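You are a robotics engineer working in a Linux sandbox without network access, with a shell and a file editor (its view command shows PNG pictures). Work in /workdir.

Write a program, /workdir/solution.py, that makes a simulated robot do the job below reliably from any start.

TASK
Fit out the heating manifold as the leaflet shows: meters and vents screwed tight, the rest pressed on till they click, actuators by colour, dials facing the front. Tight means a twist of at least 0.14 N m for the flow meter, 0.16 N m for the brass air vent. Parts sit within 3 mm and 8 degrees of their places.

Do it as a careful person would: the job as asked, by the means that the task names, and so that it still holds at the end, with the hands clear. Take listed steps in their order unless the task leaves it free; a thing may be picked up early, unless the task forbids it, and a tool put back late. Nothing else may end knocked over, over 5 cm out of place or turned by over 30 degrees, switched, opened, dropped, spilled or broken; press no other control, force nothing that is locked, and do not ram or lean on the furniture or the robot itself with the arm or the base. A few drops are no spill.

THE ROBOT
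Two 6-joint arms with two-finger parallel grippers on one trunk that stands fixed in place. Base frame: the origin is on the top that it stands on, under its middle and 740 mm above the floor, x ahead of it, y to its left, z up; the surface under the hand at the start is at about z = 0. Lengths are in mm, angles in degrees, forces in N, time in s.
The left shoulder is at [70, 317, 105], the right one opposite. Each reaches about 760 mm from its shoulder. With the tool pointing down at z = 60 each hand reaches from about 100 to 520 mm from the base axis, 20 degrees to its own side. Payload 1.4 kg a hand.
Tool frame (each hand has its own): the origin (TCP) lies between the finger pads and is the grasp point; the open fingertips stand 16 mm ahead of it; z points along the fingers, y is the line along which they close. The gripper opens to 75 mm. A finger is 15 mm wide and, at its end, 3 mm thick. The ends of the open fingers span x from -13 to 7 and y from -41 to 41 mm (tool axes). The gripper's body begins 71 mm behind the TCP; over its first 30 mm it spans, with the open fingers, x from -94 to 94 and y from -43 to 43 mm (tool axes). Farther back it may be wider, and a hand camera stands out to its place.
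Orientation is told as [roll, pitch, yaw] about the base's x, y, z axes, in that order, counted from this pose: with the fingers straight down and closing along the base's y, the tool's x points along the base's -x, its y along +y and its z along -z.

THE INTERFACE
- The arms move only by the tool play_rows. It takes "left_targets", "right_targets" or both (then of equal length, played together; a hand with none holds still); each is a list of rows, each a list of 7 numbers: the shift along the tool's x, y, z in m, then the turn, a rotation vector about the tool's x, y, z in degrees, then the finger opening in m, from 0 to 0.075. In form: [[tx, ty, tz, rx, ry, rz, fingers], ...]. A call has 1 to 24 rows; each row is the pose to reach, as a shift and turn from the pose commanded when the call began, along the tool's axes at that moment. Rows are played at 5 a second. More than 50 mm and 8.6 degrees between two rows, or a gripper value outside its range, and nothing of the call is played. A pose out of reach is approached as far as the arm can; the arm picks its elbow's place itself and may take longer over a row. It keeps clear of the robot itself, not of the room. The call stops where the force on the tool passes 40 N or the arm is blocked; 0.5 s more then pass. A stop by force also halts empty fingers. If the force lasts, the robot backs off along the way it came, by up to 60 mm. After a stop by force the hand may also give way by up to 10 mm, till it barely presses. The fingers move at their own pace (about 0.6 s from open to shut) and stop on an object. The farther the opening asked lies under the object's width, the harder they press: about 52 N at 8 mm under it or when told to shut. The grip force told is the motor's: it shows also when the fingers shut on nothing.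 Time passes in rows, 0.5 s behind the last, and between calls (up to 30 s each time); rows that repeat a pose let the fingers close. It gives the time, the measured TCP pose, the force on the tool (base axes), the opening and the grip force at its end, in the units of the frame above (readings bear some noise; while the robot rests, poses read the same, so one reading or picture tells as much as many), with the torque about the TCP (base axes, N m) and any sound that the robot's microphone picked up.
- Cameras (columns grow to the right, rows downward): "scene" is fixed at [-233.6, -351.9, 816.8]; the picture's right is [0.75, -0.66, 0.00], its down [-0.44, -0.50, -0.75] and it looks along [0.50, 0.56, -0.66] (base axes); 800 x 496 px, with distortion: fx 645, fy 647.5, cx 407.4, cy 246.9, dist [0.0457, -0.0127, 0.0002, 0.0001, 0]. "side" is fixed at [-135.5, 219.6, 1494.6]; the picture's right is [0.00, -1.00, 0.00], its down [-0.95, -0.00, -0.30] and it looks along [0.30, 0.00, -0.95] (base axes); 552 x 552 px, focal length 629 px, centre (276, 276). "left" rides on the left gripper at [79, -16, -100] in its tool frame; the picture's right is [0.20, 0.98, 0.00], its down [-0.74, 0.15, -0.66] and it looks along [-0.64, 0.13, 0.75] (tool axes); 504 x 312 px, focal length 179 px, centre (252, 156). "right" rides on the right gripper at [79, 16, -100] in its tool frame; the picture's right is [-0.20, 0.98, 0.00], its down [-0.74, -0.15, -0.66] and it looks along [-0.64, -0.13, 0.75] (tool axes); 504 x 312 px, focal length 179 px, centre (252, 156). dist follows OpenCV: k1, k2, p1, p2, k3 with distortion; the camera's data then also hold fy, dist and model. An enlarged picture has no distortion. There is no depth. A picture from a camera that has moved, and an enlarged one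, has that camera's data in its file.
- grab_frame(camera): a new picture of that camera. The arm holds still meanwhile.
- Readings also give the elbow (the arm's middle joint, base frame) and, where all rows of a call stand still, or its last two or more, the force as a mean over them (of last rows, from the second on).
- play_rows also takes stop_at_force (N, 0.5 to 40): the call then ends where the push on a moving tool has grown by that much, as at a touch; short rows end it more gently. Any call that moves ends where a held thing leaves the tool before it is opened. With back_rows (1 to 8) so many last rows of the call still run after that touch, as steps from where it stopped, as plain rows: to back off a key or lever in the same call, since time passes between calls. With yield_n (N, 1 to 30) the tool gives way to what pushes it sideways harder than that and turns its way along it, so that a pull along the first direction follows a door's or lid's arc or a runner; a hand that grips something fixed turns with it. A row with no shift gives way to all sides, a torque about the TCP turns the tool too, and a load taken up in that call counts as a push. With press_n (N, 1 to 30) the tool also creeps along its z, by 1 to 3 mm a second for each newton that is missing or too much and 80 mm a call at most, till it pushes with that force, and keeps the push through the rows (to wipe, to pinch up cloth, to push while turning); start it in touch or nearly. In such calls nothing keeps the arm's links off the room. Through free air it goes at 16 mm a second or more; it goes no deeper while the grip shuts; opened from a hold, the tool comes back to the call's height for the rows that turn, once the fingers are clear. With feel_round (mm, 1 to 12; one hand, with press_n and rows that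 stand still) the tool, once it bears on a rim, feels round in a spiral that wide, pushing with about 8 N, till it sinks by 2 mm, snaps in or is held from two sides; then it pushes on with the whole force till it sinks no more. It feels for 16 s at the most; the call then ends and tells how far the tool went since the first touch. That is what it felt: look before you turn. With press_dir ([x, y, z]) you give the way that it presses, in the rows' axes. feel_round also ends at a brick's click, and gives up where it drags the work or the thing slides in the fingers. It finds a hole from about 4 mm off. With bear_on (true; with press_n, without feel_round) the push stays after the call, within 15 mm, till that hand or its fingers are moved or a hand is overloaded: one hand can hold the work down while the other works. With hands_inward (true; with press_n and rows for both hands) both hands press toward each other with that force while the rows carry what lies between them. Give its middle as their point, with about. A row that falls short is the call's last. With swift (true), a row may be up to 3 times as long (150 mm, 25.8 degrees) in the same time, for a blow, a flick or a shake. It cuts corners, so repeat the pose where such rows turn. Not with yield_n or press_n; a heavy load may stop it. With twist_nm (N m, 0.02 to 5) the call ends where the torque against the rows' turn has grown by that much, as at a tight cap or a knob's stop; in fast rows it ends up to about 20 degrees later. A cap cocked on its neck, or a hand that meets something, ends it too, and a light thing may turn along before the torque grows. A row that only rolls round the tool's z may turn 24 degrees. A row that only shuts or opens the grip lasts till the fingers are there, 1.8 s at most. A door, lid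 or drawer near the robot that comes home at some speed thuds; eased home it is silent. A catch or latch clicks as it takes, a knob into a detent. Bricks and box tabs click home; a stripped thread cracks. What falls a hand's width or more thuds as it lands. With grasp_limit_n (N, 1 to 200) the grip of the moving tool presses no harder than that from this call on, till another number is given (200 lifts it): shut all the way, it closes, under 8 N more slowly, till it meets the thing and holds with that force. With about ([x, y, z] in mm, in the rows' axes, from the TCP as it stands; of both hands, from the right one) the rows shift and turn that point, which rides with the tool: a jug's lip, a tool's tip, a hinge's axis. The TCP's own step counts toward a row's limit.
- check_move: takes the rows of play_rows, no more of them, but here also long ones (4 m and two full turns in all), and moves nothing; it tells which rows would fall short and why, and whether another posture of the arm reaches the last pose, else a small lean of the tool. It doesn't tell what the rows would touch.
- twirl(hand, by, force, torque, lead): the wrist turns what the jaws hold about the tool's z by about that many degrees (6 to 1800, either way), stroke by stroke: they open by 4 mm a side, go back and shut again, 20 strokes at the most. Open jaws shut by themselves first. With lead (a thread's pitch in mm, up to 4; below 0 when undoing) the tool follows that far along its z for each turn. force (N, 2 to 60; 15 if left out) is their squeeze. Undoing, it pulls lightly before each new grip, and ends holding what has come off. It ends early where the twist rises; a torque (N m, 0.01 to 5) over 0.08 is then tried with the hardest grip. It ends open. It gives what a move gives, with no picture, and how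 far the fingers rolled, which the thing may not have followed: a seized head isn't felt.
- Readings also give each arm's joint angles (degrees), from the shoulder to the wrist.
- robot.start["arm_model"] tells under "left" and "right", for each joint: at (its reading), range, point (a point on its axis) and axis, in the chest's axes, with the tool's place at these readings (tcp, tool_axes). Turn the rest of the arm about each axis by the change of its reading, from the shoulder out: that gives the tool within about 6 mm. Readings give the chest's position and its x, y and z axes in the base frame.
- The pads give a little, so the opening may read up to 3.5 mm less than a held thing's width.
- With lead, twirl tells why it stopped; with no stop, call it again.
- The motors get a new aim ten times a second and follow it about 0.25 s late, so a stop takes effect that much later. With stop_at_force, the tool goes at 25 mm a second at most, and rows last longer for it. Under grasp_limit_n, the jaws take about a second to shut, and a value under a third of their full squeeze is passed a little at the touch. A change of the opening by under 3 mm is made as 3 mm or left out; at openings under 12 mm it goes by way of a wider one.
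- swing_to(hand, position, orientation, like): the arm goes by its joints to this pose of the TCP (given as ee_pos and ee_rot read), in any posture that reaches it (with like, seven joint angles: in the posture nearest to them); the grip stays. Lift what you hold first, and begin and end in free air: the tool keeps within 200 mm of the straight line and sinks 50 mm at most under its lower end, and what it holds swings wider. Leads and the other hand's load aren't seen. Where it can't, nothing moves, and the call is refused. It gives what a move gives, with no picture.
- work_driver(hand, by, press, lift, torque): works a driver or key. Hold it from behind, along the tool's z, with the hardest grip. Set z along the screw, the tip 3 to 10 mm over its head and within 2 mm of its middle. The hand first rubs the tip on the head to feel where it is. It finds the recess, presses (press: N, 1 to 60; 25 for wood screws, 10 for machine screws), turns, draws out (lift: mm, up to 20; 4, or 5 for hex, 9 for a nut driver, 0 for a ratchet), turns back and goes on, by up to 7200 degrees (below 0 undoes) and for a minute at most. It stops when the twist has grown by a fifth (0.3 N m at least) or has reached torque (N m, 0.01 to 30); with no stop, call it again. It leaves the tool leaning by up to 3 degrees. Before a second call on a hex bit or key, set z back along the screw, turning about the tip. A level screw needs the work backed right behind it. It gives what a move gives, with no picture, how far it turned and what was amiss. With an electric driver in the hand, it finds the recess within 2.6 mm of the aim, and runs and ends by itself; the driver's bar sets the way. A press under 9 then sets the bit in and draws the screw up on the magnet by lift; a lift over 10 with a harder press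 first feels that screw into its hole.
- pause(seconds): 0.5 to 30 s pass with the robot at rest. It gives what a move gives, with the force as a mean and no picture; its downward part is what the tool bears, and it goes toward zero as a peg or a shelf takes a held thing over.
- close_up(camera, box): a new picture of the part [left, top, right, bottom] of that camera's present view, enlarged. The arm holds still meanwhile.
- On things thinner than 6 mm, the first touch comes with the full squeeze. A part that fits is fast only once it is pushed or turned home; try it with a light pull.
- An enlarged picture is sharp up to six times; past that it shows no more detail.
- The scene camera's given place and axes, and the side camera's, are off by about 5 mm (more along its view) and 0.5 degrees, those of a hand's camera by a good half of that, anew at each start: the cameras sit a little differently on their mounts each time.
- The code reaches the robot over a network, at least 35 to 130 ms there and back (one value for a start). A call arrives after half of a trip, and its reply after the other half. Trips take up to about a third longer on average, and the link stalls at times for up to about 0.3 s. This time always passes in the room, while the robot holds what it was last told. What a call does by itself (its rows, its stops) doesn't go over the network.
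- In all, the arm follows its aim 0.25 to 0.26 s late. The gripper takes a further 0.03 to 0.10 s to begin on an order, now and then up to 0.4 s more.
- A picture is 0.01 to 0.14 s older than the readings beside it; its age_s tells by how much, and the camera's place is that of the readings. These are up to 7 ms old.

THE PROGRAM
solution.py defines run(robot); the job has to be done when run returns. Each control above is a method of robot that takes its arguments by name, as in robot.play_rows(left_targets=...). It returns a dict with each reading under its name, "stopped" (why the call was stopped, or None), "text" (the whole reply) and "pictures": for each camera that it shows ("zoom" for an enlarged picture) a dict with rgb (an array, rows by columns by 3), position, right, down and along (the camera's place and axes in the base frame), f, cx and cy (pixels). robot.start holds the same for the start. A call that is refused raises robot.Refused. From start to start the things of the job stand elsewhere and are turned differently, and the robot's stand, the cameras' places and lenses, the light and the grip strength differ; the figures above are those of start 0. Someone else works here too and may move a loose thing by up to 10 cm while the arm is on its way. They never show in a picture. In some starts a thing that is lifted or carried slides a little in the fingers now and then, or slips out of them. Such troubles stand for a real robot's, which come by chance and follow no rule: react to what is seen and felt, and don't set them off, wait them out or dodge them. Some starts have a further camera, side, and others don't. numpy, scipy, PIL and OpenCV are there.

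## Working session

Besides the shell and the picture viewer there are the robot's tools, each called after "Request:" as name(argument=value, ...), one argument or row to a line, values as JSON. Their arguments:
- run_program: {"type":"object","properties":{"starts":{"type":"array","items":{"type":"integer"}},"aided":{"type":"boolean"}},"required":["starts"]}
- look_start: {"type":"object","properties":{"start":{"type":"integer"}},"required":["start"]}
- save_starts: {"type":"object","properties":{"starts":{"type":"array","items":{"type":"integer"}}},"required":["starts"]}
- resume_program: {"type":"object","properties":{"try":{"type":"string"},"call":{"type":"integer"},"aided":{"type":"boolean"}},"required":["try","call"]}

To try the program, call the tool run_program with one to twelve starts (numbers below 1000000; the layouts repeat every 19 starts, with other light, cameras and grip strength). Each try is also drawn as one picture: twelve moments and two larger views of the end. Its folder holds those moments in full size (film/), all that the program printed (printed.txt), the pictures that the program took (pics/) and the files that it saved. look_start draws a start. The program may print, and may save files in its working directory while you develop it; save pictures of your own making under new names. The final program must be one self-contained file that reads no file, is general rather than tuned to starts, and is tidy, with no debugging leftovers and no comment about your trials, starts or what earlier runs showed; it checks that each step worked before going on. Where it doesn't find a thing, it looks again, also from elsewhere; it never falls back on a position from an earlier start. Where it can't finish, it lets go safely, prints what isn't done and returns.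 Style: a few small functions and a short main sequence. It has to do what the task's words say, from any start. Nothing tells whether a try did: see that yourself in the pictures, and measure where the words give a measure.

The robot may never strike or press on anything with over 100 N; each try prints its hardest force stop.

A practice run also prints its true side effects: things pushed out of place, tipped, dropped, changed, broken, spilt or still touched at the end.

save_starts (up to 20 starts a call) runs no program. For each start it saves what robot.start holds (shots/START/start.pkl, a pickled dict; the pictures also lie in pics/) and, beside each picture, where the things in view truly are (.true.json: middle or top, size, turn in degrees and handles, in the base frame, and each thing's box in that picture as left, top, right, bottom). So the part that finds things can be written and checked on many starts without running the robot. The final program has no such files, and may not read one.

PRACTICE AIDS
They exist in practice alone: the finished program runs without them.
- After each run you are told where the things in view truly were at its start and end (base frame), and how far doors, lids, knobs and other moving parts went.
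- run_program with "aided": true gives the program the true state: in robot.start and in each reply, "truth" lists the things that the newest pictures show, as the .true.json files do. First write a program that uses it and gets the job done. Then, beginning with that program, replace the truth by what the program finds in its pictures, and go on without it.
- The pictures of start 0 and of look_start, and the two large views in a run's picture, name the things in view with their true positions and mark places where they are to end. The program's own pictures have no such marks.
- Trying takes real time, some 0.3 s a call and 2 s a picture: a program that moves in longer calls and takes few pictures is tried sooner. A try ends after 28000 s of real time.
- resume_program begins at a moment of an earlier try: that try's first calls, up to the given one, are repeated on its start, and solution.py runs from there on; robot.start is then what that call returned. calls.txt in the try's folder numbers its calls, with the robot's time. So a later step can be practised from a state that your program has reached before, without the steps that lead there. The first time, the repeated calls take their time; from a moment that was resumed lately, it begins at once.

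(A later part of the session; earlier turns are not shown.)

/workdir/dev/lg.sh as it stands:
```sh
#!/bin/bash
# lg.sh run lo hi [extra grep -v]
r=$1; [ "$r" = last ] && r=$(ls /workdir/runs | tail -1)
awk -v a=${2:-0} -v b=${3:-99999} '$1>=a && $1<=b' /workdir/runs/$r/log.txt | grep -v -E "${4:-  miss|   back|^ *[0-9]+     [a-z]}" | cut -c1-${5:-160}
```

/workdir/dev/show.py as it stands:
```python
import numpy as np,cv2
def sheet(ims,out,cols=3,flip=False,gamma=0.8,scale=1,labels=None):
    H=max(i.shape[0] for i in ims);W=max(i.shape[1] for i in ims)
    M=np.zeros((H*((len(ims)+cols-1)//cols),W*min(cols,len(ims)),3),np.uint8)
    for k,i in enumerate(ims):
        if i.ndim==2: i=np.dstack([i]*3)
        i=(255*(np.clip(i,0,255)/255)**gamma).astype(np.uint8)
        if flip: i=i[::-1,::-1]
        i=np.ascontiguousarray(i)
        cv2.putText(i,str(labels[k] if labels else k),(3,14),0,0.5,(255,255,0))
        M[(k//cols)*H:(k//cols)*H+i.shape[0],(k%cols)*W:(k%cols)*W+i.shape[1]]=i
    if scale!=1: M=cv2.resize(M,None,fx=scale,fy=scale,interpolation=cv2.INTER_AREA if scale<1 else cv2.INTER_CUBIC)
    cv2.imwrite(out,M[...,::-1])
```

```bash
cd /workdir; cat src/c_sight.py; cat src/e_bench.py
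```

```text
from b_shape import *
# ---------------------------------------------------------------- fitting shapes to pictures


class View:
    """A picture with its camera's pose."""

    def __init__(self, picture, T):
        self.rgb, self.T, self.f = picture["rgb"], T, picture["f"]
        self.centre, self.gripper = np.array([picture["cx"], picture["cy"]]), []
        if picture.get("dist") is not None:
            lens, plain = (np.array([[self.f, 0, picture["cx"]], [0, fy, picture["cy"]], [0, 0, 1]])
                           for fy in (picture.get("fy", self.f), self.f))
            self.rgb = cv2.undistort(self.rgb, lens, np.array(picture["dist"], float), None, plain)
        self.size = np.array(self.rgb.shape[1::-1])
        self.smooth, self.toned = cv2.GaussianBlur(self.rgb.astype(np.float32), (0, 0), 0.8), {}

    def tones(self, blur):
        if blur not in self.toned:
            self.toned[blur] = tone(cv2.GaussianBlur(self.smooth, (0, 0), blur / 1.5))
        return self.toned[blur]

    def pixels(self, in_camera):
        return in_camera[..., :2] / np.maximum(in_camera[..., 2:], 1e-3) * self.f + self.centre

    def project(self, points):
        return self.pixels(apply(inv(self.T), points))

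    def shows(self, pixels, border=3):
        return ((pixels > border) & (pixels < self.size - border)).all(-1)

    def unhidden(self, things):
        """A picture that is 1 but for 0 where the things or the gripper are."""
        mask = np.ones(self.rgb.shape[:2], np.float32)
        for thing in (*things, *self.gripper):
            for points in (apply(inv(self.T) @ thing.T, solid.points) for solid in thing.solids):
                points[:, 2] = np.maximum(points[:, 2], 5)
                cv2.fillConvexPoly(mask, cv2.convexHull(self.pixels(points).astype(np.int32)), 0)
        return cv2.erode(mask, np.ones((5, 5)))

    def worth(self, points, things):
        """How well a sheet of points is seen: 1 from straight above at 250 mm."""
        in_camera = apply(inv(self.T), points)
        pixels, distance = self.pixels(in_camera), norm(in_camera, axis=-1)
        seen = sample(self.unhidden(things), pixels) * self.shows(pixels) * (in_camera[..., 2] > 20)
        return seen * steepness(self.T[2, 3] - points[..., 2], distance)


def steepness(height, distance):
    return np.minimum(250 / distance, 1.2) ** 2 * (np.maximum(height, 0) / distance) ** 3


def camera_pose(picture):
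    return pose(np.array([picture["right"], picture["down"], picture["along"]]).T, picture["position"])


def sample(image, pixels):
    pixels = (pixels - 0.5).astype(np.float32)
    return cv2.remap(image, pixels[..., 0], pixels[..., 1], cv2.INTER_LINEAR, borderMode=cv2.BORDER_REPLICATE)


def tone(rgb):
    """Log colour in which brightness counts less than hue."""
    log = np.log(np.asarray(rgb, np.float32) + 6)
    return log - 0.65 * log.mean(-1, keepdims=True)


TONES = {paint: tone(rgb) for paint, rgb in PAINTS.items()}


def passes(body, eye, rays):
    gap = body.middle - eye
    along = rays @ gap
    return np.nonzero((gap @ gap - along ** 2 < body.radius ** 2) & (along > -body.radius))[0]


def cast(things, eye, points):
    """The first solid on each ray from the eye through the points (or None), and its distance."""
    first, depth = np.full(len(points), None), np.full(len(points), np.inf)
    directions = unit(points - eye)
    for thing in things:
        start, rays = apply(inv(thing.T), eye), directions @ thing.T[:3, :3]
        near = passes(thing, start, rays)
        for solid in thing.solids if len(near) else ():
            k = near[passes(solid, start, rays[near])]
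            if len(k):
                rate = rays[k] @ solid.planes[:, :3].T + 1e-12
                reach = -(solid.planes[:, :3] @ start + solid.planes[:, 3]) / rate
                enter = np.where(rate < 0, reach, 0).max(1)
                hit = (enter < np.where(rate >= 0, reach, np.inf).min(1)) & (enter < depth[k])
                first[k[hit]], depth[k[hit]] = solid, enter[hit]
    return first, depth


def silhouette(solid, eye, step):
    """Points along a solid's outline, and their outward normals."""
    front, back = (faces @ np.r_[eye, 1] > 0 for faces in solid.edge_faces)
    a, b = (solid.points[ends[front != back]] for ends in solid.edge_ends)
    lengths = norm(np.cross(b - a, unit(a - eye)), axis=1)
    marks = np.arange(step / 2, lengths.sum(), step)
    k = np.searchsorted(np.cumsum(lengths), marks)
    points = b[k] + (a - b)[k] * ((np.cumsum(lengths)[k] - marks) / lengths[k])[:, None]
    normals = unit(np.cross((b - a)[k], points - eye))
    return points, normals * np.sign(((points - solid.middle) * normals).sum(1))[:, None]


def outline(thing, eye, step, others=()):
    """A thing's visible edges, in its own frame: points, normals and the change of tone across them."""
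    solids = [s for s in thing.solids if s.paint != "steel"]
    pieces = [silhouette(s, apply(inv(thing.T), eye), step) for s in solids]
    points, normals = (np.vstack(column) for column in zip(*pieces))
    owner = np.repeat(solids, [len(p) for p, _ in pieces])
    scene = [thing, *others]
    inner, _ = cast(scene, eye, apply(thing.T, points - 0.15 * normals))
    outer, depth = cast(scene, eye, apply(thing.T, points + 0.7 * normals))
    _, cover = cast(others, eye, apply(thing.T, points + 2 * normals))
    contrast = np.array([TONES[a.paint] - TONES[b.paint if b else "table"] for a, b in zip(owner, outer)])
    mirrors = np.array([solid.paint == "mirror" for solid in owner])
    keep = (inner == owner) & (contrast.any(1) | mirrors) & (cover > norm(apply(thing.T, points) - eye, axis=1) + 3)
    return points[keep], normals[keep], (unit(contrast) * np.where(mirrors, 0.4, 1)[:, None])[keep]


def along_contrast(change, contrast):
    """How much of a change of tone is the expected one; as far as that is unsure, any change counts."""
    return (change * contrast).sum(-1) + (1 - norm(contrast, axis=-1)) * norm(change, axis=-1)


def edge_offsets(view, pixels, across, contrast, reach):
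    """How far along `across` the picture's edge lies from each pixel, and how strong it is."""
    steps = np.arange(-reach - 1.5, reach + 1.6, 0.5)
    line = pixels[:, None] + across[:, None] * steps[:, None]
    profile = sum(sample(view.smooth, line + across[:, None, ::-1] * (k, -k)) for k in (-1.5, 0, 1.5)) / 3
    a, b, steps = profile[:, :-4], profile[:, 4:], steps[2:-2]
    change = (a - b) / ((a + b) / 2 + 12 + 0.15 * (a + b).mean(-1, keepdims=True))
    strength = along_contrast(change - 0.65 * change.mean(-1, keepdims=True), contrast[:, None])
    peak = (strength * np.exp(-0.5 * (steps / reach) ** 2))[:, 1:-1].argmax(1) + 1
    before, best, after = (strength[np.arange(len(peak)), peak + k] for k in (-1, 0, 1))
    fine = 0.5 * (before - after) / np.minimum(before - 2 * best + after, -1e-6)
    return steps[peak] + 0.5 * np.clip(fine, -1, 1), np.maximum(best, 0)


def rate_poses(view, thing, poses, blur, others=(), step=4):
    """How well each of some poses near the thing's own puts its outline on the picture's edges."""
    points, normals, contrast = outline(thing, view.T[:3, 3], step, others)
    if len(points) < 5:
        return np.zeros(len(poses))
    spread = normals * blur / view.f * norm(apply(thing.T, points) - view.T[:3, 3], axis=1, keepdims=True)
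    image, scores = view.tones(blur), []
    for batch in np.array_split(inv(view.T) @ poses, len(poses) // 300 + 1):
        inner, outer = (view.pixels((points + k * spread) @ batch[:, :3, :3].transpose(0, 2, 1) + batch[:, None, :3, 3])
                        for k in (-1, 1))
        change = along_contrast(sample(image, inner) - sample(image, outer), contrast)
        scores.append((np.tanh(change / 0.3) * view.shows(inner)).mean(1))
    return np.concatenate(scores)


def edge_terms(view, T, edges, reach):
    """For the edge points in a view: slope by the pose, offset, trust and tolerance (pixels)."""
    to_camera = inv(view.T) @ T
    seen = view.shows(view.pixels(apply(to_camera, edges[0])))
    if seen.sum() < 5:
        return np.zeros((0, 9))
    points, normals, contrast = (column[seen] for column in edges)
    pixels = view.pixels(apply(to_camera, points))
    across = (view.pixels(apply(to_camera, points + 0.1 * normals)) - pixels) / 0.1
    gain = norm(across, axis=1, keepdims=True)
    reach = max(1.5, reach * np.median(gain))
    offset, strength = edge_offsets(view, pixels, across / gain, contrast, reach)
    slope = np.c_[normals, np.radians(np.cross(points, normals))] * gain
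    return np.c_[slope, offset, np.clip(strength / 0.08, 0, 1), np.full(len(offset), max(0.7, reach / 4))]


def refine(views, thing, reaches, spread, others=(), axes=np.eye(4), step=2):
    """Moves a thing's outline onto the edges in the views, seeking ever less far (reaches, mm).

    spread is how far the thing may be off along and about the axes. Gives its pose and the share of
    its outline that lies on an edge.
    """
    turn = axes[:3, :3].T @ thing.T[:3, :3]
    loose = np.block([[turn, np.radians(turn @ np.cross(np.eye(3), thing.middle).T)], [0 * turn, turn]])
    fitted, prior = Thing(thing.solids, thing.T), loose.T @ np.diag(1.0 / np.square(spread)) @ loose
    for reach in reaches:
        eyes = {tuple(view.T[:3, 3]) for view in views}
        edges = {eye: outline(fitted, np.array(eye), step, others) for eye in eyes}
        terms = np.vstack([edge_terms(view, fitted.T, edges[tuple(view.T[:3, 3])], reach) for view in views])
        if len(terms) < 12:
            return thing.T, 0.0
        slope, (offset, trust, tolerance) = terms[:, :6], terms[:, 6:].T
        back, move = to_twist(inv(fitted.T) @ thing.T), np.zeros(6)
        for power in (0.3, 1, 1, 1, 1, 1):
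            weight = 0.1 * trust / tolerance ** 2 / (1 + ((offset - slope @ move) / tolerance) ** 2) ** power
            move = np.linalg.solve(slope.T @ (slope * weight[:, None]) + prior, slope.T @ (weight * offset) + prior @ back)
        fitted.T = fitted.T @ from_twist(move)
    return fitted.T, np.mean((abs(offset - slope @ move) < 1.5) & (trust > 0.6))
from d_arm import *
# ---------------------------------------------------------------- the bench

RNG = np.random.default_rng(0)
KIT = ([("meter", None)] * 4 + [("collar", None)] * 4 + [("vent", None)] * 2 + [("actuator", c) for c in ZONES]
       + [("handle", "red"), ("handle", "blue")] + [("dial", None)] * 2)
LANDMARKS = box((0, 90), (-160, -40, 80, 220), (50, 120))


class Part(Thing):
    """A part of the kit. Its pose is None while its place is unknown."""

    def __init__(self, kind, colour):
        super().__init__(part_solids(kind, colour))
        self.kind, self.colour, self.balls = kind, colour, filling(self.solids)
        self.lifted_solids = part_solids("collar in the air") if kind == "collar" else self.solids
        self.bulk = np.array([0, 0, dict(dial=51, handle=8).get(kind, self.middle[2])])
        self.seated = self.fitted = self.doubted = False
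        self.name = f"{colour} {kind}" if colour else kind


class Bench:
    """All that is known of the workplace."""

    def __init__(self, robot):
        self.robot, self.sounds = robot, []
        self.arms = [Arm(robot, name, self.sounds) for name in ("left", "right")]
        self.manifold, self.parts = Thing(bar_solids(0) + bar_solids(1)), [Part(*entry) for entry in KIT]
        self.table = block((-200, 900), (-1200, 1200), (-60, -5))
        self.leaflet, self.rack = Thing(LEAFLET), Thing(RACK)
        self.walls, self.unexplored, self.views, self.bad_poses = [], [], [], []

    def visible(self, *but):
        return [t for t in (self.manifold, self.leaflet, self.rack, *self.parts) if t.T is not None and t not in but]

    def obstacles(self, arm, but=None, parked=True):
        return [self.table, *self.walls, *self.unexplored, *self.visible(but),
                *(other.hull(PARKED if parked else other.q) for other in self.arms if other is not arm)]

    def overview(self):
        picture = self.robot.grab_frame(camera="scene")["pictures"]["scene"]
        return View(picture, camera_pose(picture))

    def travel(self, arm, goal):
        """Takes an arm to a posture through free air."""
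        if not np.isfinite(goal).all():
            raise Setback("a pose is out of reach")
        arm.withdraw()
        for other in self.arms:
            if other is not arm and norm(other.aim - PARKED) > 1 and norm(goal - PARKED) > 1:
                self.park(other)
        arm.local, arm.lead = np.eye(4), np.zeros(6)
        things, start, rise = self.obstacles(arm, arm.held, False), arm.aim, np.array([0, -1, 0, 0, 0, 0])
        routes = [[start + a * rise, (start + goal + (a + b) * rise) / 2, goal + b * rise]
                  for a, b in sorted(product((0, 10, 22, 36), repeat=2), key=sum)]
        best = (-np.inf,)
        for k in range(300):
            route = routes[k] if k < len(routes) else best[2] + RNG.normal(0, 12, (3, 6)) * (RNG.random((3, 1)) < 0.5)
            route = np.clip(route, np.minimum(LOWEST + 3, np.minimum(start, goal)), np.maximum(HIGHEST - 3, goal))
            best = max(best, (*route_margins(arm, things, [start, *route, goal]), route), key=lambda b: b[0])
            if best[0] > -4:
                break
        log("   route", k, *best[:2]) if k > 15 else 0  # DBG
        if best[1] < -3:
            raise Setback("there is no free way")
        route = lowered(arm, things, np.array([start, *best[2], goal]))[1:-1] if arm.held else best[2]
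        arm.play([*np.repeat(route, 2, 0), goal, goal, goal])

    def park(self, arm):
        self.travel(arm, PARKED)

    def lookouts(self, arm):
        """Postures high above the bench from which the hand camera looks down on it."""
        q = RNG.uniform((-95, -45, 25, -20, 40, -108), (95, 60, 150, 83, 140, 108), (80000, 6))
        cameras = np.vstack([arm.camera(some) for some in np.split(q, 10)])
        q = q[(cameras[:, 2, 2] < -0.2) & (cameras[:, 2, 3] > 200) & (cameras[:, 2, 3] < 400)][:8000]
        gaps = clearance(self.obstacles(arm), arm.balls(q, 75), 30)
        return q[(gaps >= 30) & (arm.self_gaps(q, 75) > 20) & (reserve(q) > 2)]


def route_margins(arm, things, route, room=28):
    """How much more room a route has than it should have, and than it must have; its ends may be tight."""
    path = np.r_[[route[0]], arm.spaced(route, 20, 6)]
    load = balls_at(arm.hold, arm.held.balls) if arm.held else np.zeros((0, 4))
    gaps = np.min([clearance(things, arm.balls(path, arm.opening, load), room + 2),
                   arm.self_gaps(path, arm.opening) + room - 22, outreach(path) + room - 58], 0)
    gone = np.r_[0, np.cumsum(norm(np.diff(arm.tool(path)[:, :3, 3], axis=0), axis=1))]
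    from_ends = np.array([gone, gone[-1] - gone])
    should, must = (gaps - np.minimum((np.minimum(gaps[[0, -1]], least)[:, None] + 0.15 * from_ends).min(0), most)
                    for least, most in ((room + 2, room), (3, 10)))
    return should.min() + np.minimum(should, 0).mean(), must.min()


def carrying_risk(arm, route):
    """How long and how high the held part's way is, and how near to the table's edge."""
    shares = np.linspace(0, 1, 5)[1:, None]
    postures = np.vstack([route[0], *(a + (b - a) * shares for a, b in zip(route, route[1:]))])
    places = apply(arm.tool(postures) @ arm.hold, arm.held.middle)
    steps = norm(np.diff(places, axis=0), axis=1) + norm(np.diff(postures, axis=0), axis=1)
    return steps @ (places[1:, 2] + places[:-1, 2] + 40 + 4 * np.maximum(130 - places[1:, 0], 0))


def lowered(arm, things, route):
    """A route changed bit by bit so that the held part would not fall far, with more room for the arm to sag."""
    def cost(route):
        return carrying_risk(arm, route) - 9000 * min(route_margins(arm, things, route, 36)[0] + 3, 0)

    route = np.insert(route, range(1, len(route)), (route[1:] + route[:-1]) / 2, 0)
    least, spare = cost(route), np.array([3, 3, 20, 3, 8, 3])
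    for _ in range(900):
        trial, k = route.copy(), RNG.integers(1, len(route) - 1)
        q = trial[k] + ((trial[k - 1] + trial[k + 1]) / 2 - trial[k]) * RNG.random() * (RNG.random() < 0.4)
        q = arm.joints(shift(*RNG.normal((0, 0, -0.3), 1) * RNG.choice((12, 30, 60))) @ arm.tool(q))
        trial[k] = np.clip(q + RNG.normal(0, 4, 6) * (RNG.random() < 0.3), LOWEST + spare, HIGHEST - spare)
        if carrying_risk(arm, trial) < least:
            least, route = min((least, route), (cost(trial), trial), key=lambda entry: entry[0])
    log("   carry", *route_margins(arm, things, route, 36), apply(arm.tool(route) @ arm.hold, arm.held.middle)[:, 2].round())  # DBG
    return route


def in_sight(arm, postures, points):
    """How far the camera is from each point in each posture; endless where the point is out of the picture or behind the hand."""
    whole = arm.view(arm.lens)
    in_camera = apply(inv(arm.camera(postures)), points)
    pixels = whole.pixels(in_camera)
    u, v = np.moveaxis(pixels - whole.centre, -1, 0)
    free = whole.shows(pixels, 25) & (in_camera[..., 2] > 50) & (v < np.maximum(-40, 0.75 * abs(u) - 85))
    return np.where(free, norm(in_camera, axis=-1), np.inf)


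def unlike(postures, q):
    return norm((postures - q) * (1, 1.5, 1, 1, 1, 0.5), axis=1)


def find_manifold(bench):
    view, manifold, best = bench.overview(), bench.manifold, (-1, None)
    for middle in range(-375, 376, 150):
        manifold.T = shift(290, middle)
        x, y, yaw = grid(range(210, 380, 5), range(middle - 75, middle + 75, 5), range(-12, 13, 3))
        poses = shift(x, y) @ rz(yaw)
        scores = rate_poses(view, manifold, poses, 1.5, step=6)
        best = max(best, (scores.max(), poses[scores.argmax()]), key=lambda b: b[0])
    manifold.T = best[1]
    T, _ = refine([view], manifold, [6, 4, 3], [10, 10, 0.5, 0.05, 0.05, 3])
    manifold.T = shift(*T[:2, 3]) @ rz(heading(T[:3, 0]))
    bench.walls = [block(*sides, manifold.T) for sides in (
        ((430, 900), (-1500, 900), (0, 900)), ((-900, 900), (670, 1100), (0, 900)), ((0, 900), (-1500, -550), (-90, 55)))]
    bench.unexplored = [block((-900, 900), (-1500, 1500), (-500, 160)), block((200, 900), (-1500, 20), (-500, 270), manifold.T)]
    log("manifold", round(best[0], 2), round(_, 2), manifold.T[:2, 3])  # DBG
    return view


def sight_manifold(bench, view, doubt):
    """The camera's pose as the manifold in a view tells it, or None; the view's own may be `doubt` degrees off."""
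    seen = Thing(bench.manifold.solids, bench.manifold.T)
    angles = np.arange(-doubt, doubt + 0.1, 1)
    a, b, c = grid(angles, angles, angles[::3])
    poses = view.T @ rx(a) @ ry(b) @ rz(c) @ inv(view.T) @ seen.T
    seen.T = poses[rate_poses(view, seen, poses, 3, view.gripper).argmax()]
    T, support = refine([view], seen, [12, 10, 8, 6, 4, 3, 2], [30] * 3 + [6] * 3, view.gripper, step=4)
    log("  sight", round(support, 2), to_twist(inv(view.T) @ bench.manifold.T @ inv(T) @ view.T))  # DBG
    return bench.manifold.T @ inv(T) @ view.T if support > 0.45 else None


def fit_error(arm, postures, cameras, points):
    """Sets the arm's error so that its camera is at the poses found."""
    goal = apply(inv(cameras), points)

    def misfit(error):
        arm.error = error
        now = apply(inv(arm.camera(postures)), points)
        return np.r_[(unit(now) - unit(goal)).ravel() * 200, error / ERROR_SPREAD]

    arm.error = least_squares(misfit, arm.error, loss="soft_l1", x_scale=ERROR_SPREAD).x
    log("  fit", np.sqrt((misfit(arm.error)[:-18].reshape(len(postures), -1) ** 2).mean(1)).round(2))  # DBG


def calibrate(bench, arm, count=10):
    """Looks at the manifold from postures that differ widely, to learn how the arm differs from its readings."""
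    points, pool = apply(bench.manifold.T, LANDMARKS), bench.lookouts(arm)
    worth = np.minimum(250 / in_sight(arm, pool, points), 1).mean(1)
    pool, worth = pool[worth > 0.5 * worth.max()], worth[worth > 0.5 * worth.max()]
    looks, postures, cameras, novelty = [], [], [], np.full(len(pool), 300.0)
    while len(postures) < count and len(looks) < 2 * count:
        q = pool[(novelty * worth).argmax()]
        novelty = np.minimum(novelty, unlike(pool, q))
        with suppress(Setback):
            bench.travel(arm, q)
        looks.append((arm.look(), arm.q))
        camera = sight_manifold(bench, looks[-1][0], 12 if len(postures) < 3 else 6)
        if camera is not None:
            postures.append(arm.q)
            cameras.append(camera)
            fit_error(arm, np.array(postures), np.array(cameras), points)
    bench.park(arm)
    for view, q in looks:
        view.T, view.gripper[0].T = arm.camera(q), arm.tool(q)
        bench.views.append(view)
    return len(postures) >= count // 2
```

```bash
cd /workdir; dev/lg.sh 063_start2 185 300 | head -120
```

```text
 188   inspect yellow actuator -0.08 0.60 [-3.   0.7  4.1] [-0.1 -0.   5.6]
 190   inspect yellow actuator 0.31 0.61 [-0.5 -3.9  7.2] [0.2 0.  0.5]
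 190   colours yellow* 430 purple 412 orange 421
 197    at [-6.9 -0.3 -2.4 -0.2 -0.8 -0.7]
 198   grip 40.80 for 42 52.00
 201   held 0.75 [ 6.8 -0.2  1.7  0.7  0.6  0.9] of 0.11 0.75 0.75 0.00
 201  deliver 8.42 [100.3 116.6  21. ]
 201    carry -3.19 23.07 [ 49.  59.  81. 134. 205. 167. 115.  61.  51.]
 203 !! SETBACK stopped in row 7: the held thing left the tool (injected)
 203   lost at [529. 610.  72.]
 218   found purple actuator [452. 590.  26.] 891.51
 218   found yellow actuator [492. 630.  21.] 497.90
 218   found collar [470. 518.  10.] 401.30
 218   found red handle [535. 589.   9.] 348.03
 218   maybe yellow actuator [492. 630.  21.] 579.24
 222   inspect yellow actuator 0.47 0.87 [-2.9 -1.2  6.5] [ 0.  -0.  -0.3]
 222   colours yellow* 1103 purple 12 orange 876
 222  pick yellow actuator [489.6 629.1  27.6] 7.98 left 10
 226   inspect yellow actuator 0.46 0.65 [ 2.2 -2.3 -1.1] [-0.   0.   0.8]
 226   colours yellow* 505 purple 1107 orange 454
 226 !! SETBACK the yellow actuator is not where it was
 226   lost at [490. 629.  28.]
 242   found purple actuator [452. 591.  27.] 712.93
 242   found orange actuator [296. 587.  21.] 570.86
 242   found yellow actuator [493. 631.  21.] 447.54
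 242   found collar [470. 521.  11.] 381.24
 242   found red handle [534. 590.   9.] 368.97
 242   maybe yellow actuator [492. 631.  21.] 502.91
 245   inspect yellow actuator 0.50 0.82 [-1.8  0.1  6.2] [ 0.  -0.  -0.1]
 245   colours yellow* 1092 purple -63 orange 840
 245  pick yellow actuator [490.6 631.2  27.5] 7.96 left 10
 250   inspect yellow actuator 0.47 0.64 [ 0.7 -3.2 -0.9] [-0.   0.   0.7]
 250   colours yellow* 497 purple 1114 orange 451
 250 !! SETBACK the yellow actuator is not where it was
 250   lost at [491. 631.  27.]
 264   found purple actuator [453. 591.  28.] 739.74
 264   found yellow actuator [493. 631.  21.] 634.54
 264   found orange actuator [295. 586.  21.] 572.04
 264   found collar [471. 520.  11.] 508.36
 264   found red handle [535. 591.   9.] 333.48
 264   maybe yellow actuator [493. 631.  21.] 661.36
 268   inspect yellow actuator 0.40 0.80 [-2.3 -0.6  5.9] [ 0.  -0.   0.2]
 268   colours yellow* 838 purple 238 orange 639
 268  pick yellow actuator [490.4 630.8  27.2] 7.83 left 11
 273   inspect yellow actuator 0.28 0.48 [ 1.4 -4.1 -1.8] [-0.   0.   0.5]
 273   colours yellow* 315 purple 881 orange 305
 273 !! SETBACK the yellow actuator is not where it was
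 273   lost at [490. 631.  27.]
 287   found orange actuator [296. 586.  21.] 887.96
 287   found purple actuator [453. 590.  27.] 794.12
 287   found collar [471. 520.  11.] 521.11
 287   found yellow actuator [493. 630.  22.] 441.76
 287   found red handle [536. 590.   9.] 346.45
 287   maybe yellow actuator [493. 630.  22.] 519.77
 290   inspect yellow actuator 0.58 0.85 [-3.3  1.1  5.8] [ 0.  -0.   0.1]
 290   colours yellow* 925 purple 197 orange 702
 290  pick yellow actuator [490.  631.2  27.5] 7.85 left 11
 295   inspect yellow actuator 0.23 0.41 [ 0.8 -3.5 -2. ] [ 0.  -0.   0.8]
 295   colours yellow* 269 purple 690 orange 260
 295 !! SETBACK the yellow actuator is not where it was
 295   lost at [490. 631.  27.]
```

```bash
cd /workdir; ls runs/063_start2/snaps | sed -n 1,60p | tr '\n' ' '; cat dev/pick.py; cat dev/snaps.py; ls runs/063_start2/pics | head
```

```text
0120_inspect_green_actuator.jpg 0129_held_green_actuator.jpg 0150_inspect_green_actuator.jpg 0155_inspect_green_actuator.jpg 0164_held_green_actuator.jpg 0169_seat.jpg 0171_held_green_actuator.jpg 0188_inspect_yellow_actuator.jpg 0190.pkl 0190_any_yellow_actuator.jpg 0201_held_yellow_actuator.jpg 0222_inspect_yellow_actuator.jpg 0226_inspect_yellow_actuator.jpg 0245_inspect_yellow_actuator.jpg 0250_inspect_yellow_actuator.jpg 0268_inspect_yellow_actuator.jpg 0273_inspect_yellow_actuator.jpg 0290_inspect_yellow_actuator.jpg 0295_inspect_yellow_actuator.jpg 0314_inspect_yellow_actuator.jpg 0319_inspect_purple_actuator.jpg 0330_held_purple_actuator.jpg 0350_inspect_purple_actuator.jpg 0355_inspect_purple_actuator.jpg 0364_held_purple_actuator.jpg 0367_held_purple_actuator.jpg 0377_inspect_purple_actuator.jpg 0386_held_purple_actuator.jpg 0392_seat.jpg 0394_held_purple_actuator.jpg 0412_seat.jpg 0429_inspect_orange_actuator.jpg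 0438_held_orange_actuator.jpg 0468_inspect_orange_actuator.jpg 0472_inspect_orange_actuator.jpg 0483_held_orange_actuator.jpg 0487_held_orange_actuator.jpg 0500_inspect_orange_actuator.jpg 0509_held_orange_actuator.jpg 0515_seat.jpg 0517_held_orange_actuator.jpg 0541_seat.jpg """pick.py cols run:call[:pattern] ... -> tmp/s.png"""
import sys,glob,cv2
sys.path.insert(0,'/workdir/dev')
from show import sheet
F=[]
for a in sys.argv[2:]:
    r,c,*p=a.split(':');run=sorted(glob.glob(f'/workdir/runs/*_start{r}'))[-1]
    F+=sorted(glob.glob(f'{run}/snaps/{int(c):04d}_*{p[0] if p else ""}*jpg'))
cols=int(sys.argv[1])
sheet([cv2.imread(f)[...,::-1] for f in F],'/workdir/tmp/s.png',cols,labels=[f.split('/')[-3][9:]+' '+f.split('/')[-1][:-4] for f in F],gamma=0.7,scale=min(1,3/cols)*0.9)
"""snaps.py run pattern [lo hi] [cols] : contact sheet -> tmp/s.png"""
import sys,glob,os,cv2
sys.path.insert(0,'/workdir/dev')
from show import sheet
run,pat=sys.argv[1:3];lo,hi=(map(int,sys.argv[3:5]) if len(sys.argv)>4 else (0,99999));cols=int(sys.argv[5]) if len(sys.argv)>5 else 3
F=[f for f in sorted(glob.glob(f'/workdir/runs/{run}/snaps/*{pat}*jpg')) if lo<=int(os.path.basename(f)[:4])<=hi][:cols*4]
sheet([cv2.imread(f)[...,::-1] for f in F],'/workdir/tmp/s.png',cols,labels=[os.path.basename(f)[:-4] for f in F],gamma=0.7,scale=min(1,3/cols)*0.9)
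000_left.json
000_left.png
000_right.json
000_right.png
000_scene.json
000_scene.png
000_side.json
000_side.png
001_scene.json
001_scene.png
```

```bash
cd /workdir; python dev/pick.py 3 2:222 2:226 2:250 2:319 17:247 17:251
```

```text
(no output)
```

View /workdir/tmp/s.png

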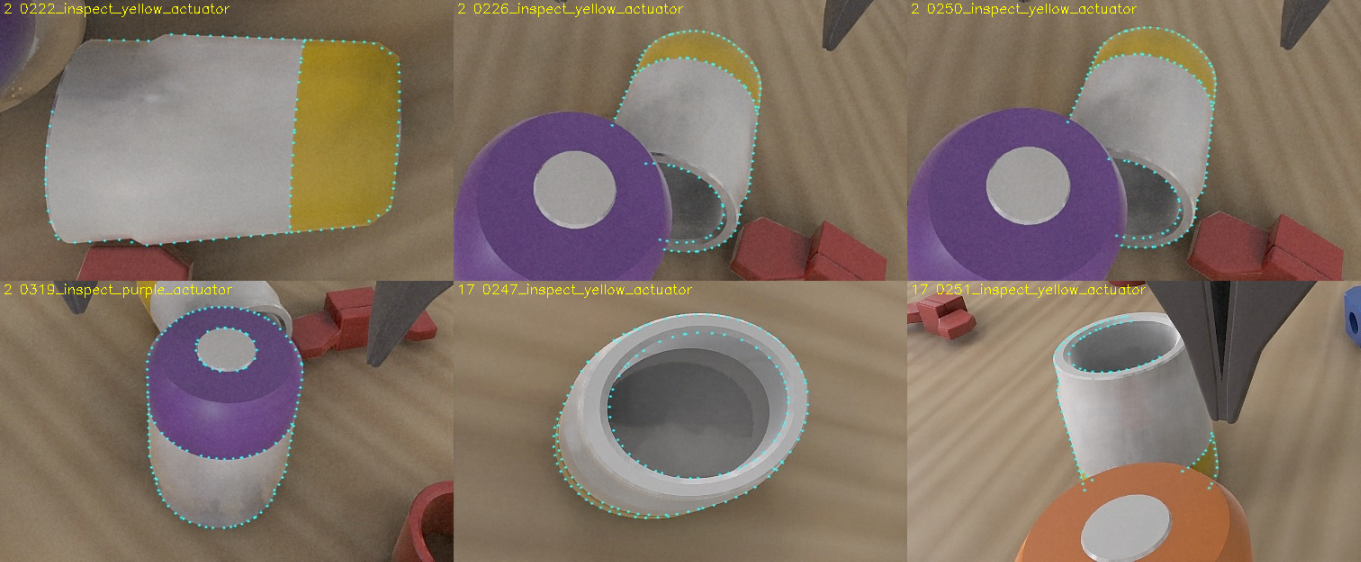

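```bash
cd /workdir; cat src/b_shape.py | sed -n 1,210p
```

```text
from a_geo import *
# ---------------------------------------------------------------- shapes

PAINTS = dict(
    brass=(148, 122, 52), steel=(135, 135, 135), mirror=(145, 145, 145), white=(165, 158, 152), glass=(185, 170, 180),
    shade=(85, 80, 75), dark=(60, 57, 55), black=(20, 18, 15), red=(115, 44, 38), hollow=(50, 23, 18), blue=(48, 64, 104),
    green=(62, 120, 75), yellow=(184, 150, 50), purple=(105, 74, 142), orange=(188, 102, 53), finger=(55, 55, 55),
    table=(135, 115, 88), wood=(112, 84, 55))
ZONES = ("green", "yellow", "purple", "orange")


class Body:
    """Some points, with the box and the ball round them."""

    def __init__(self, points):
        self.points = np.asarray(points, float)
        self.middle, self.half = (self.points.min(0) + self.points.max(0)) / 2, np.ptp(self.points, axis=0) / 2
        self.radius = norm(self.points - self.middle, axis=1).max()


class Solid(Body):
    """The convex hull of some points, in one paint."""

    def __init__(self, paint, points):
        super().__init__(points)
        self.paint, hull = paint, ConvexHull(self.points)
        self.planes = hull.equations[np.unique(hull.equations.round(4), axis=0, return_index=True)[1]]
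        face, side = np.nonzero(hull.neighbors > np.arange(len(hull.neighbors))[:, None])
        faces = hull.equations[face], hull.equations[hull.neighbors[face, side]]
        bent = (faces[0][:, :3] * faces[1][:, :3]).sum(1) < 0.99999
        self.edge_faces = [f[bent] for f in faces]
        self.edge_ends = [hull.simplices[face, (side + k) % 3][bent] for k in (1, 2)]


class Thing(Body):
    """Some solids at a pose."""

    def __init__(self, solids, T=None):
        super().__init__(np.vstack([s.points for s in solids]))
        self.solids, self.T = solids, T

    def centre(self):
        return apply(self.T, self.middle)

    def corners(self):
        return apply(self.T, self.points)


def clearance(things, balls, most=15.0):
    """How far each set of balls (x, y, z, radius) keeps from the things, up to `most`."""
    centres, radii = balls[..., :3].astype(np.float32), balls[..., 3].astype(np.float32)
    low, high = (centres - radii[..., None]).min(1) - most, (centres + radii[..., None]).max(1) + most
    gaps = np.full(len(balls), float(most))
    for thing in things:
        corners, back = thing.corners(), inv(thing.T).astype(np.float32)
        near = np.nonzero(((high > corners.min(0)) & (low < corners.max(0))).all(1))[0]
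        local = centres[near] @ back[:3, :3].T + back[:3, 3]
        owner, k = np.nonzero(within(thing, local, radii[near] + most))
        owner, local, radius = near[owner], local[owner, k], radii[near[owner], k]
        for solid in thing.solids if len(k) else ():
            k = within(solid, local, radius + most)
            np.minimum.at(gaps, owner[k], (local[k] @ solid.planes[:, :3].T + solid.planes[:, 3]).max(1) - radius[k])
    return gaps


def within(body, points, margin):
    """Which points lie near the box round a solid or a thing."""
    return np.logical_and.reduce([abs(points[..., k] - body.middle[k]) < margin + body.half[k] for k in range(3)])


def balls_at(T, balls):
    points = apply(T, balls[:, :3])
    return np.concatenate([points, np.broadcast_to(balls[:, 3:], points[..., :1].shape)], -1)


def filling(solids):
    """Balls that fill some solids."""
    balls = []
    for solid in solids:
        radius = solid.half.min()
        if radius > 2:
            points = solid.points[::4 if len(solid.points) > 30 else 1]
            balls.append(np.insert(solid.middle + (points - solid.middle) * (1 - radius / solid.half), 3, radius, axis=1))
    return np.unique(np.vstack(balls).round(1), axis=0)


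def block(x, y, z, T=np.eye(4)):
    return Thing([Solid("table", box(x, y, z))], T)


def box(x, y, z):
    return np.array(list(product(x, y, z)), float)


def lathe(profile, at=np.eye(4), sides=32):
    """The points of a profile of (radius, height) turned about z."""
    a = np.arange(sides) * 2 * np.pi / sides
    return apply(at, np.vstack([np.c_[r * np.cos(a), r * np.sin(a), np.full(sides, z)] for r, z in profile]))


def ring(paint, profile, count=14):
    """A hollow turned shape as so many sectors."""
    points = np.insert(profile, 1, 0, axis=1)
    return [(paint, apply(rz(360 / count * np.array([k, k + 0.5, k + 1])), points).reshape(-1, 3)) for k in range(count)]


def disc(radius, z, at=np.eye(4)):
    return lathe([(radius, z - 0.02), (radius, z + 0.02)], at)


BARS = (shift(), shift(89.7, 0, 40.2))
PORTS = (75, 25, -25, -75)
VENT_Y, DIAL_Y, VALVE_Y = -141, 136.8, 196.7


def bar_solids(rear):
    bar, along = BARS[rear], BARS[rear] @ shift(z=64.3) @ rx(-90) @ rz(30)
    solids = [Solid("steel", apply(bar, np.r_[box((-19.1, 19.1), (-157, 157), (48, 80.2)),
                                              box((-16, 16), (-157, 157), (45, 83.2))]))]
    holes = [(VENT_Y, 11.7, 93.6, 7.6), (DIAL_Y, 7.4, 108.8, 3.4)]
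    for y in PORTS:
        if rear:
            solids += [Solid("brass", lathe([(14.5, 88), (14.5, 100), (13.5, 101)], bar @ shift(y=y))),
                       Solid("brass", lathe([(18, 83), (18, 88.6)], bar @ shift(y=y), 6))]
        else:
            holes.append((y, 12.5, 93.5, 9.5))
    for y, radius, top, bore in holes:
        solids += [Solid("brass", lathe([(radius, 83), (radius, top - 0.6), (radius - 0.6, top)], bar @ shift(y=y))),
                   Solid("black", disc(bore, top, bar @ shift(y=y)))]
    for radius, start, end, sides in ((20.1, 159.7, 172.4, 6), (20.1, 221.3, 232.4, 6), (20.3, -172.5, -161, 6),
                                      (17.6, 183, 210.6, 32), (14.3, 172, 222, 32)):
        solids.append(Solid("brass", lathe([(radius, start), (radius, end)], along, sides)))
    for y in (-108, 108):
        solids += [Solid("steel", apply(bar, box((-16, 16), (y - 8, y + 8), (-bar[2, 3], 46)))),
                   Solid("steel", apply(bar, box((-45, 45), (y - 13, y + 13), (-bar[2, 3], 6 - bar[2, 3]))))]
    solids.append(Solid("steel", apply(bar, box((-10, 10), (-85, 85), (19, 46)))))
    return solids + [Solid("brass", lathe([(7.6, 64), (7.6, 90.7)], bar @ shift(y=VALVE_Y))),
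                     Solid("brass", box((-3.2, 3.2), (-3.2, 3.2), (90, 100.7)) + apply(bar, (0, VALVE_Y, 0))),
                     Solid("blue" if rear else "red", apply(bar, box((-19.15, -19), (109, 153), (57, 73.3))))]


def label_solids(colours):
    return [Solid(colour, apply(BARS[1], box((-19.15, -19), (y - 20.2, y + 20.2), (54.2, 76.1))))
            for y, colour in zip(PORTS, colours)]


def part_solids(kind, colour=None):
    if kind == "meter":
        shapes = [("brass", lathe([(9.3, 0), (9.3, 10)])), ("brass", lathe([(12.5, 10), (12.5, 11.5)])),
                  ("brass", lathe([(12, 11), (12, 20.8)])), ("dark", lathe([(11.1, 20.8), (11.1, 34.5)])),
                  ("glass", lathe([(9.7, 34.5), (9.7, 67.3), (7.7, 70)]))]
    elif kind == "vent":
        shapes = [("brass", lathe([(7.5, 0), (7.5, 9)])), ("brass", lathe([(10.7, 9), (10.7, 17)])),
                  ("brass", lathe([(11.3, 16.3), (15.3, 19.3), (15.3, 46)])),
                  ("brass", lathe([(17, 45.4), (17, 51), (15, 55.5)])),
                  ("dark", lathe([(4.1, 55.5), (4.1, 64), (3.1, 65)]))]
    elif kind == "collar":
        shapes = [("red", lathe([(15.9, 0), (16.5, 0.6), (16.5, 21.4), (15.9, 22)])),
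                  ("hollow", disc(13.3, 0)), ("hollow", disc(13.3, 22))]
    elif kind == "collar in the air":
        shapes = [*ring("red", [(13.7, 0), (15.9, 0), (16.5, 0.6), (16.5, 21.4), (15.9, 22), (13.7, 22)]),
                  *ring("hollow", [(13.4, 0.4), (13.8, 0.4), (13.8, 21.6), (13.4, 21.6)])]
    elif kind == "actuator":
        shapes = [("white", lathe([(19.3, 0), (19.6, 10)])), ("white", lathe([(20, 9), (21, 10), (21, 33.7)])),
                  (colour, lathe([(21, 33.7), (21, 46.3), (17.7, 51.5)])),
                  ("white", lathe([(8.1, 51.5), (8.1, 52)])), ("shade", disc(15.3, 0))]
    elif kind == "handle":
        wing = np.array([(x, y, z) for x, z in ((9, 4), (9, 15.1), (26.4, 7.3), (30, 13), (28.5, 23), (20, 23))
                         for y in (-3.4, 3.4)])
        shapes = [(colour, box((-9, 9), (-9, 9), (0, 16))), (colour, wing), (colour, wing * (-1, 1, 1))]
    else:
        back = shift(z=51) @ ry(90)
        shapes = [("mirror", points) for points in (
            lathe([(20, -7.3), (20, 4.5)], back), disc(20, 4.5, back), disc(18, 7, back),
            lathe([(2.9, 0), (3.9, 1.5), (3.9, 24.3)]), lathe([(7.2, 24.3), (7.2, 29)]), lathe([(3.5, 29), (3.5, 32)]))]
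    return [Solid(*shape) for shape in shapes]


LEAFLET = [Solid("white", apply(ry(29), box((0, 1), (-210, 210), (0, 297)))),
           Solid("steel", [(x, y, z) for x, z in ((4, 0), (240, 0), (140, 245)) for y in (-195, 195)])]
RACK = [Solid("wood", box((-94, 94), (-100, 100), (0, 28)))]
RACK_HOLES = dict(meter=[(-64, 66), (-64, 0), (-64, -66), (0, 66)], vent=[(0, 0), (0, -66)])


def gripper_solids(opening):
    solids = [Solid("finger", box((-96, 4), (-48, 48), (-80, -50)))]
    for side in (-1, 1):
        blade = [(x, side * (opening / 2 + t), z) for x, z, thick in
                 ((7, 16, 3), (-8, 16, 3), (8, -48, 27), (-50, -30, 20), (-50, -48, 27)) for t in (0, thick)]
        solids += [Solid("finger", blade),
                   Solid("finger", box((-96, 8), (side * opening / 2, side * (opening / 2 + 27)), (-60, -36)))]
    return solids


FINGER = ((14.5, -5, 3), (10, -9, 5), (5, -13, 7), (0, -17, 9), (-6, -23, 11), (-13, -32, 14), (-22, -46, 18),
          (-33, -72, 22), (-44, -92, 27), (-58, -92, 27))
HAND = np.array([(x, y, -76, 16) for x in (-84, -58, -32, -7) for y in (-36, -12, 12, 36)]
                + [(-44, 0, z, 33) for z in (-95, -120, -145, -170)], float)
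SIGHT_LINE = np.linspace((60, 12, -100, 6), (28, 5, -44, 6), 4)
CAMERA_HOUSING = np.insert(box((-7, 7), (-7, 7), (-23, -9)), 3, 8.5, axis=1)


def finger_balls(opening):
    """Balls that fill the fingers; FINGER lists height, rear edge and thickness."""
    balls = []
    for (z, rear, thick), side in product(FINGER, (-1, 1)):
        r = thick / 2
        for x in np.linspace(7 - r, min(rear + r, 7 - r), int((7 - rear) / (r + 1)) + 1):
            balls.append((x, side * (opening / 2 + r), z, r))
    return np.array(balls)
```

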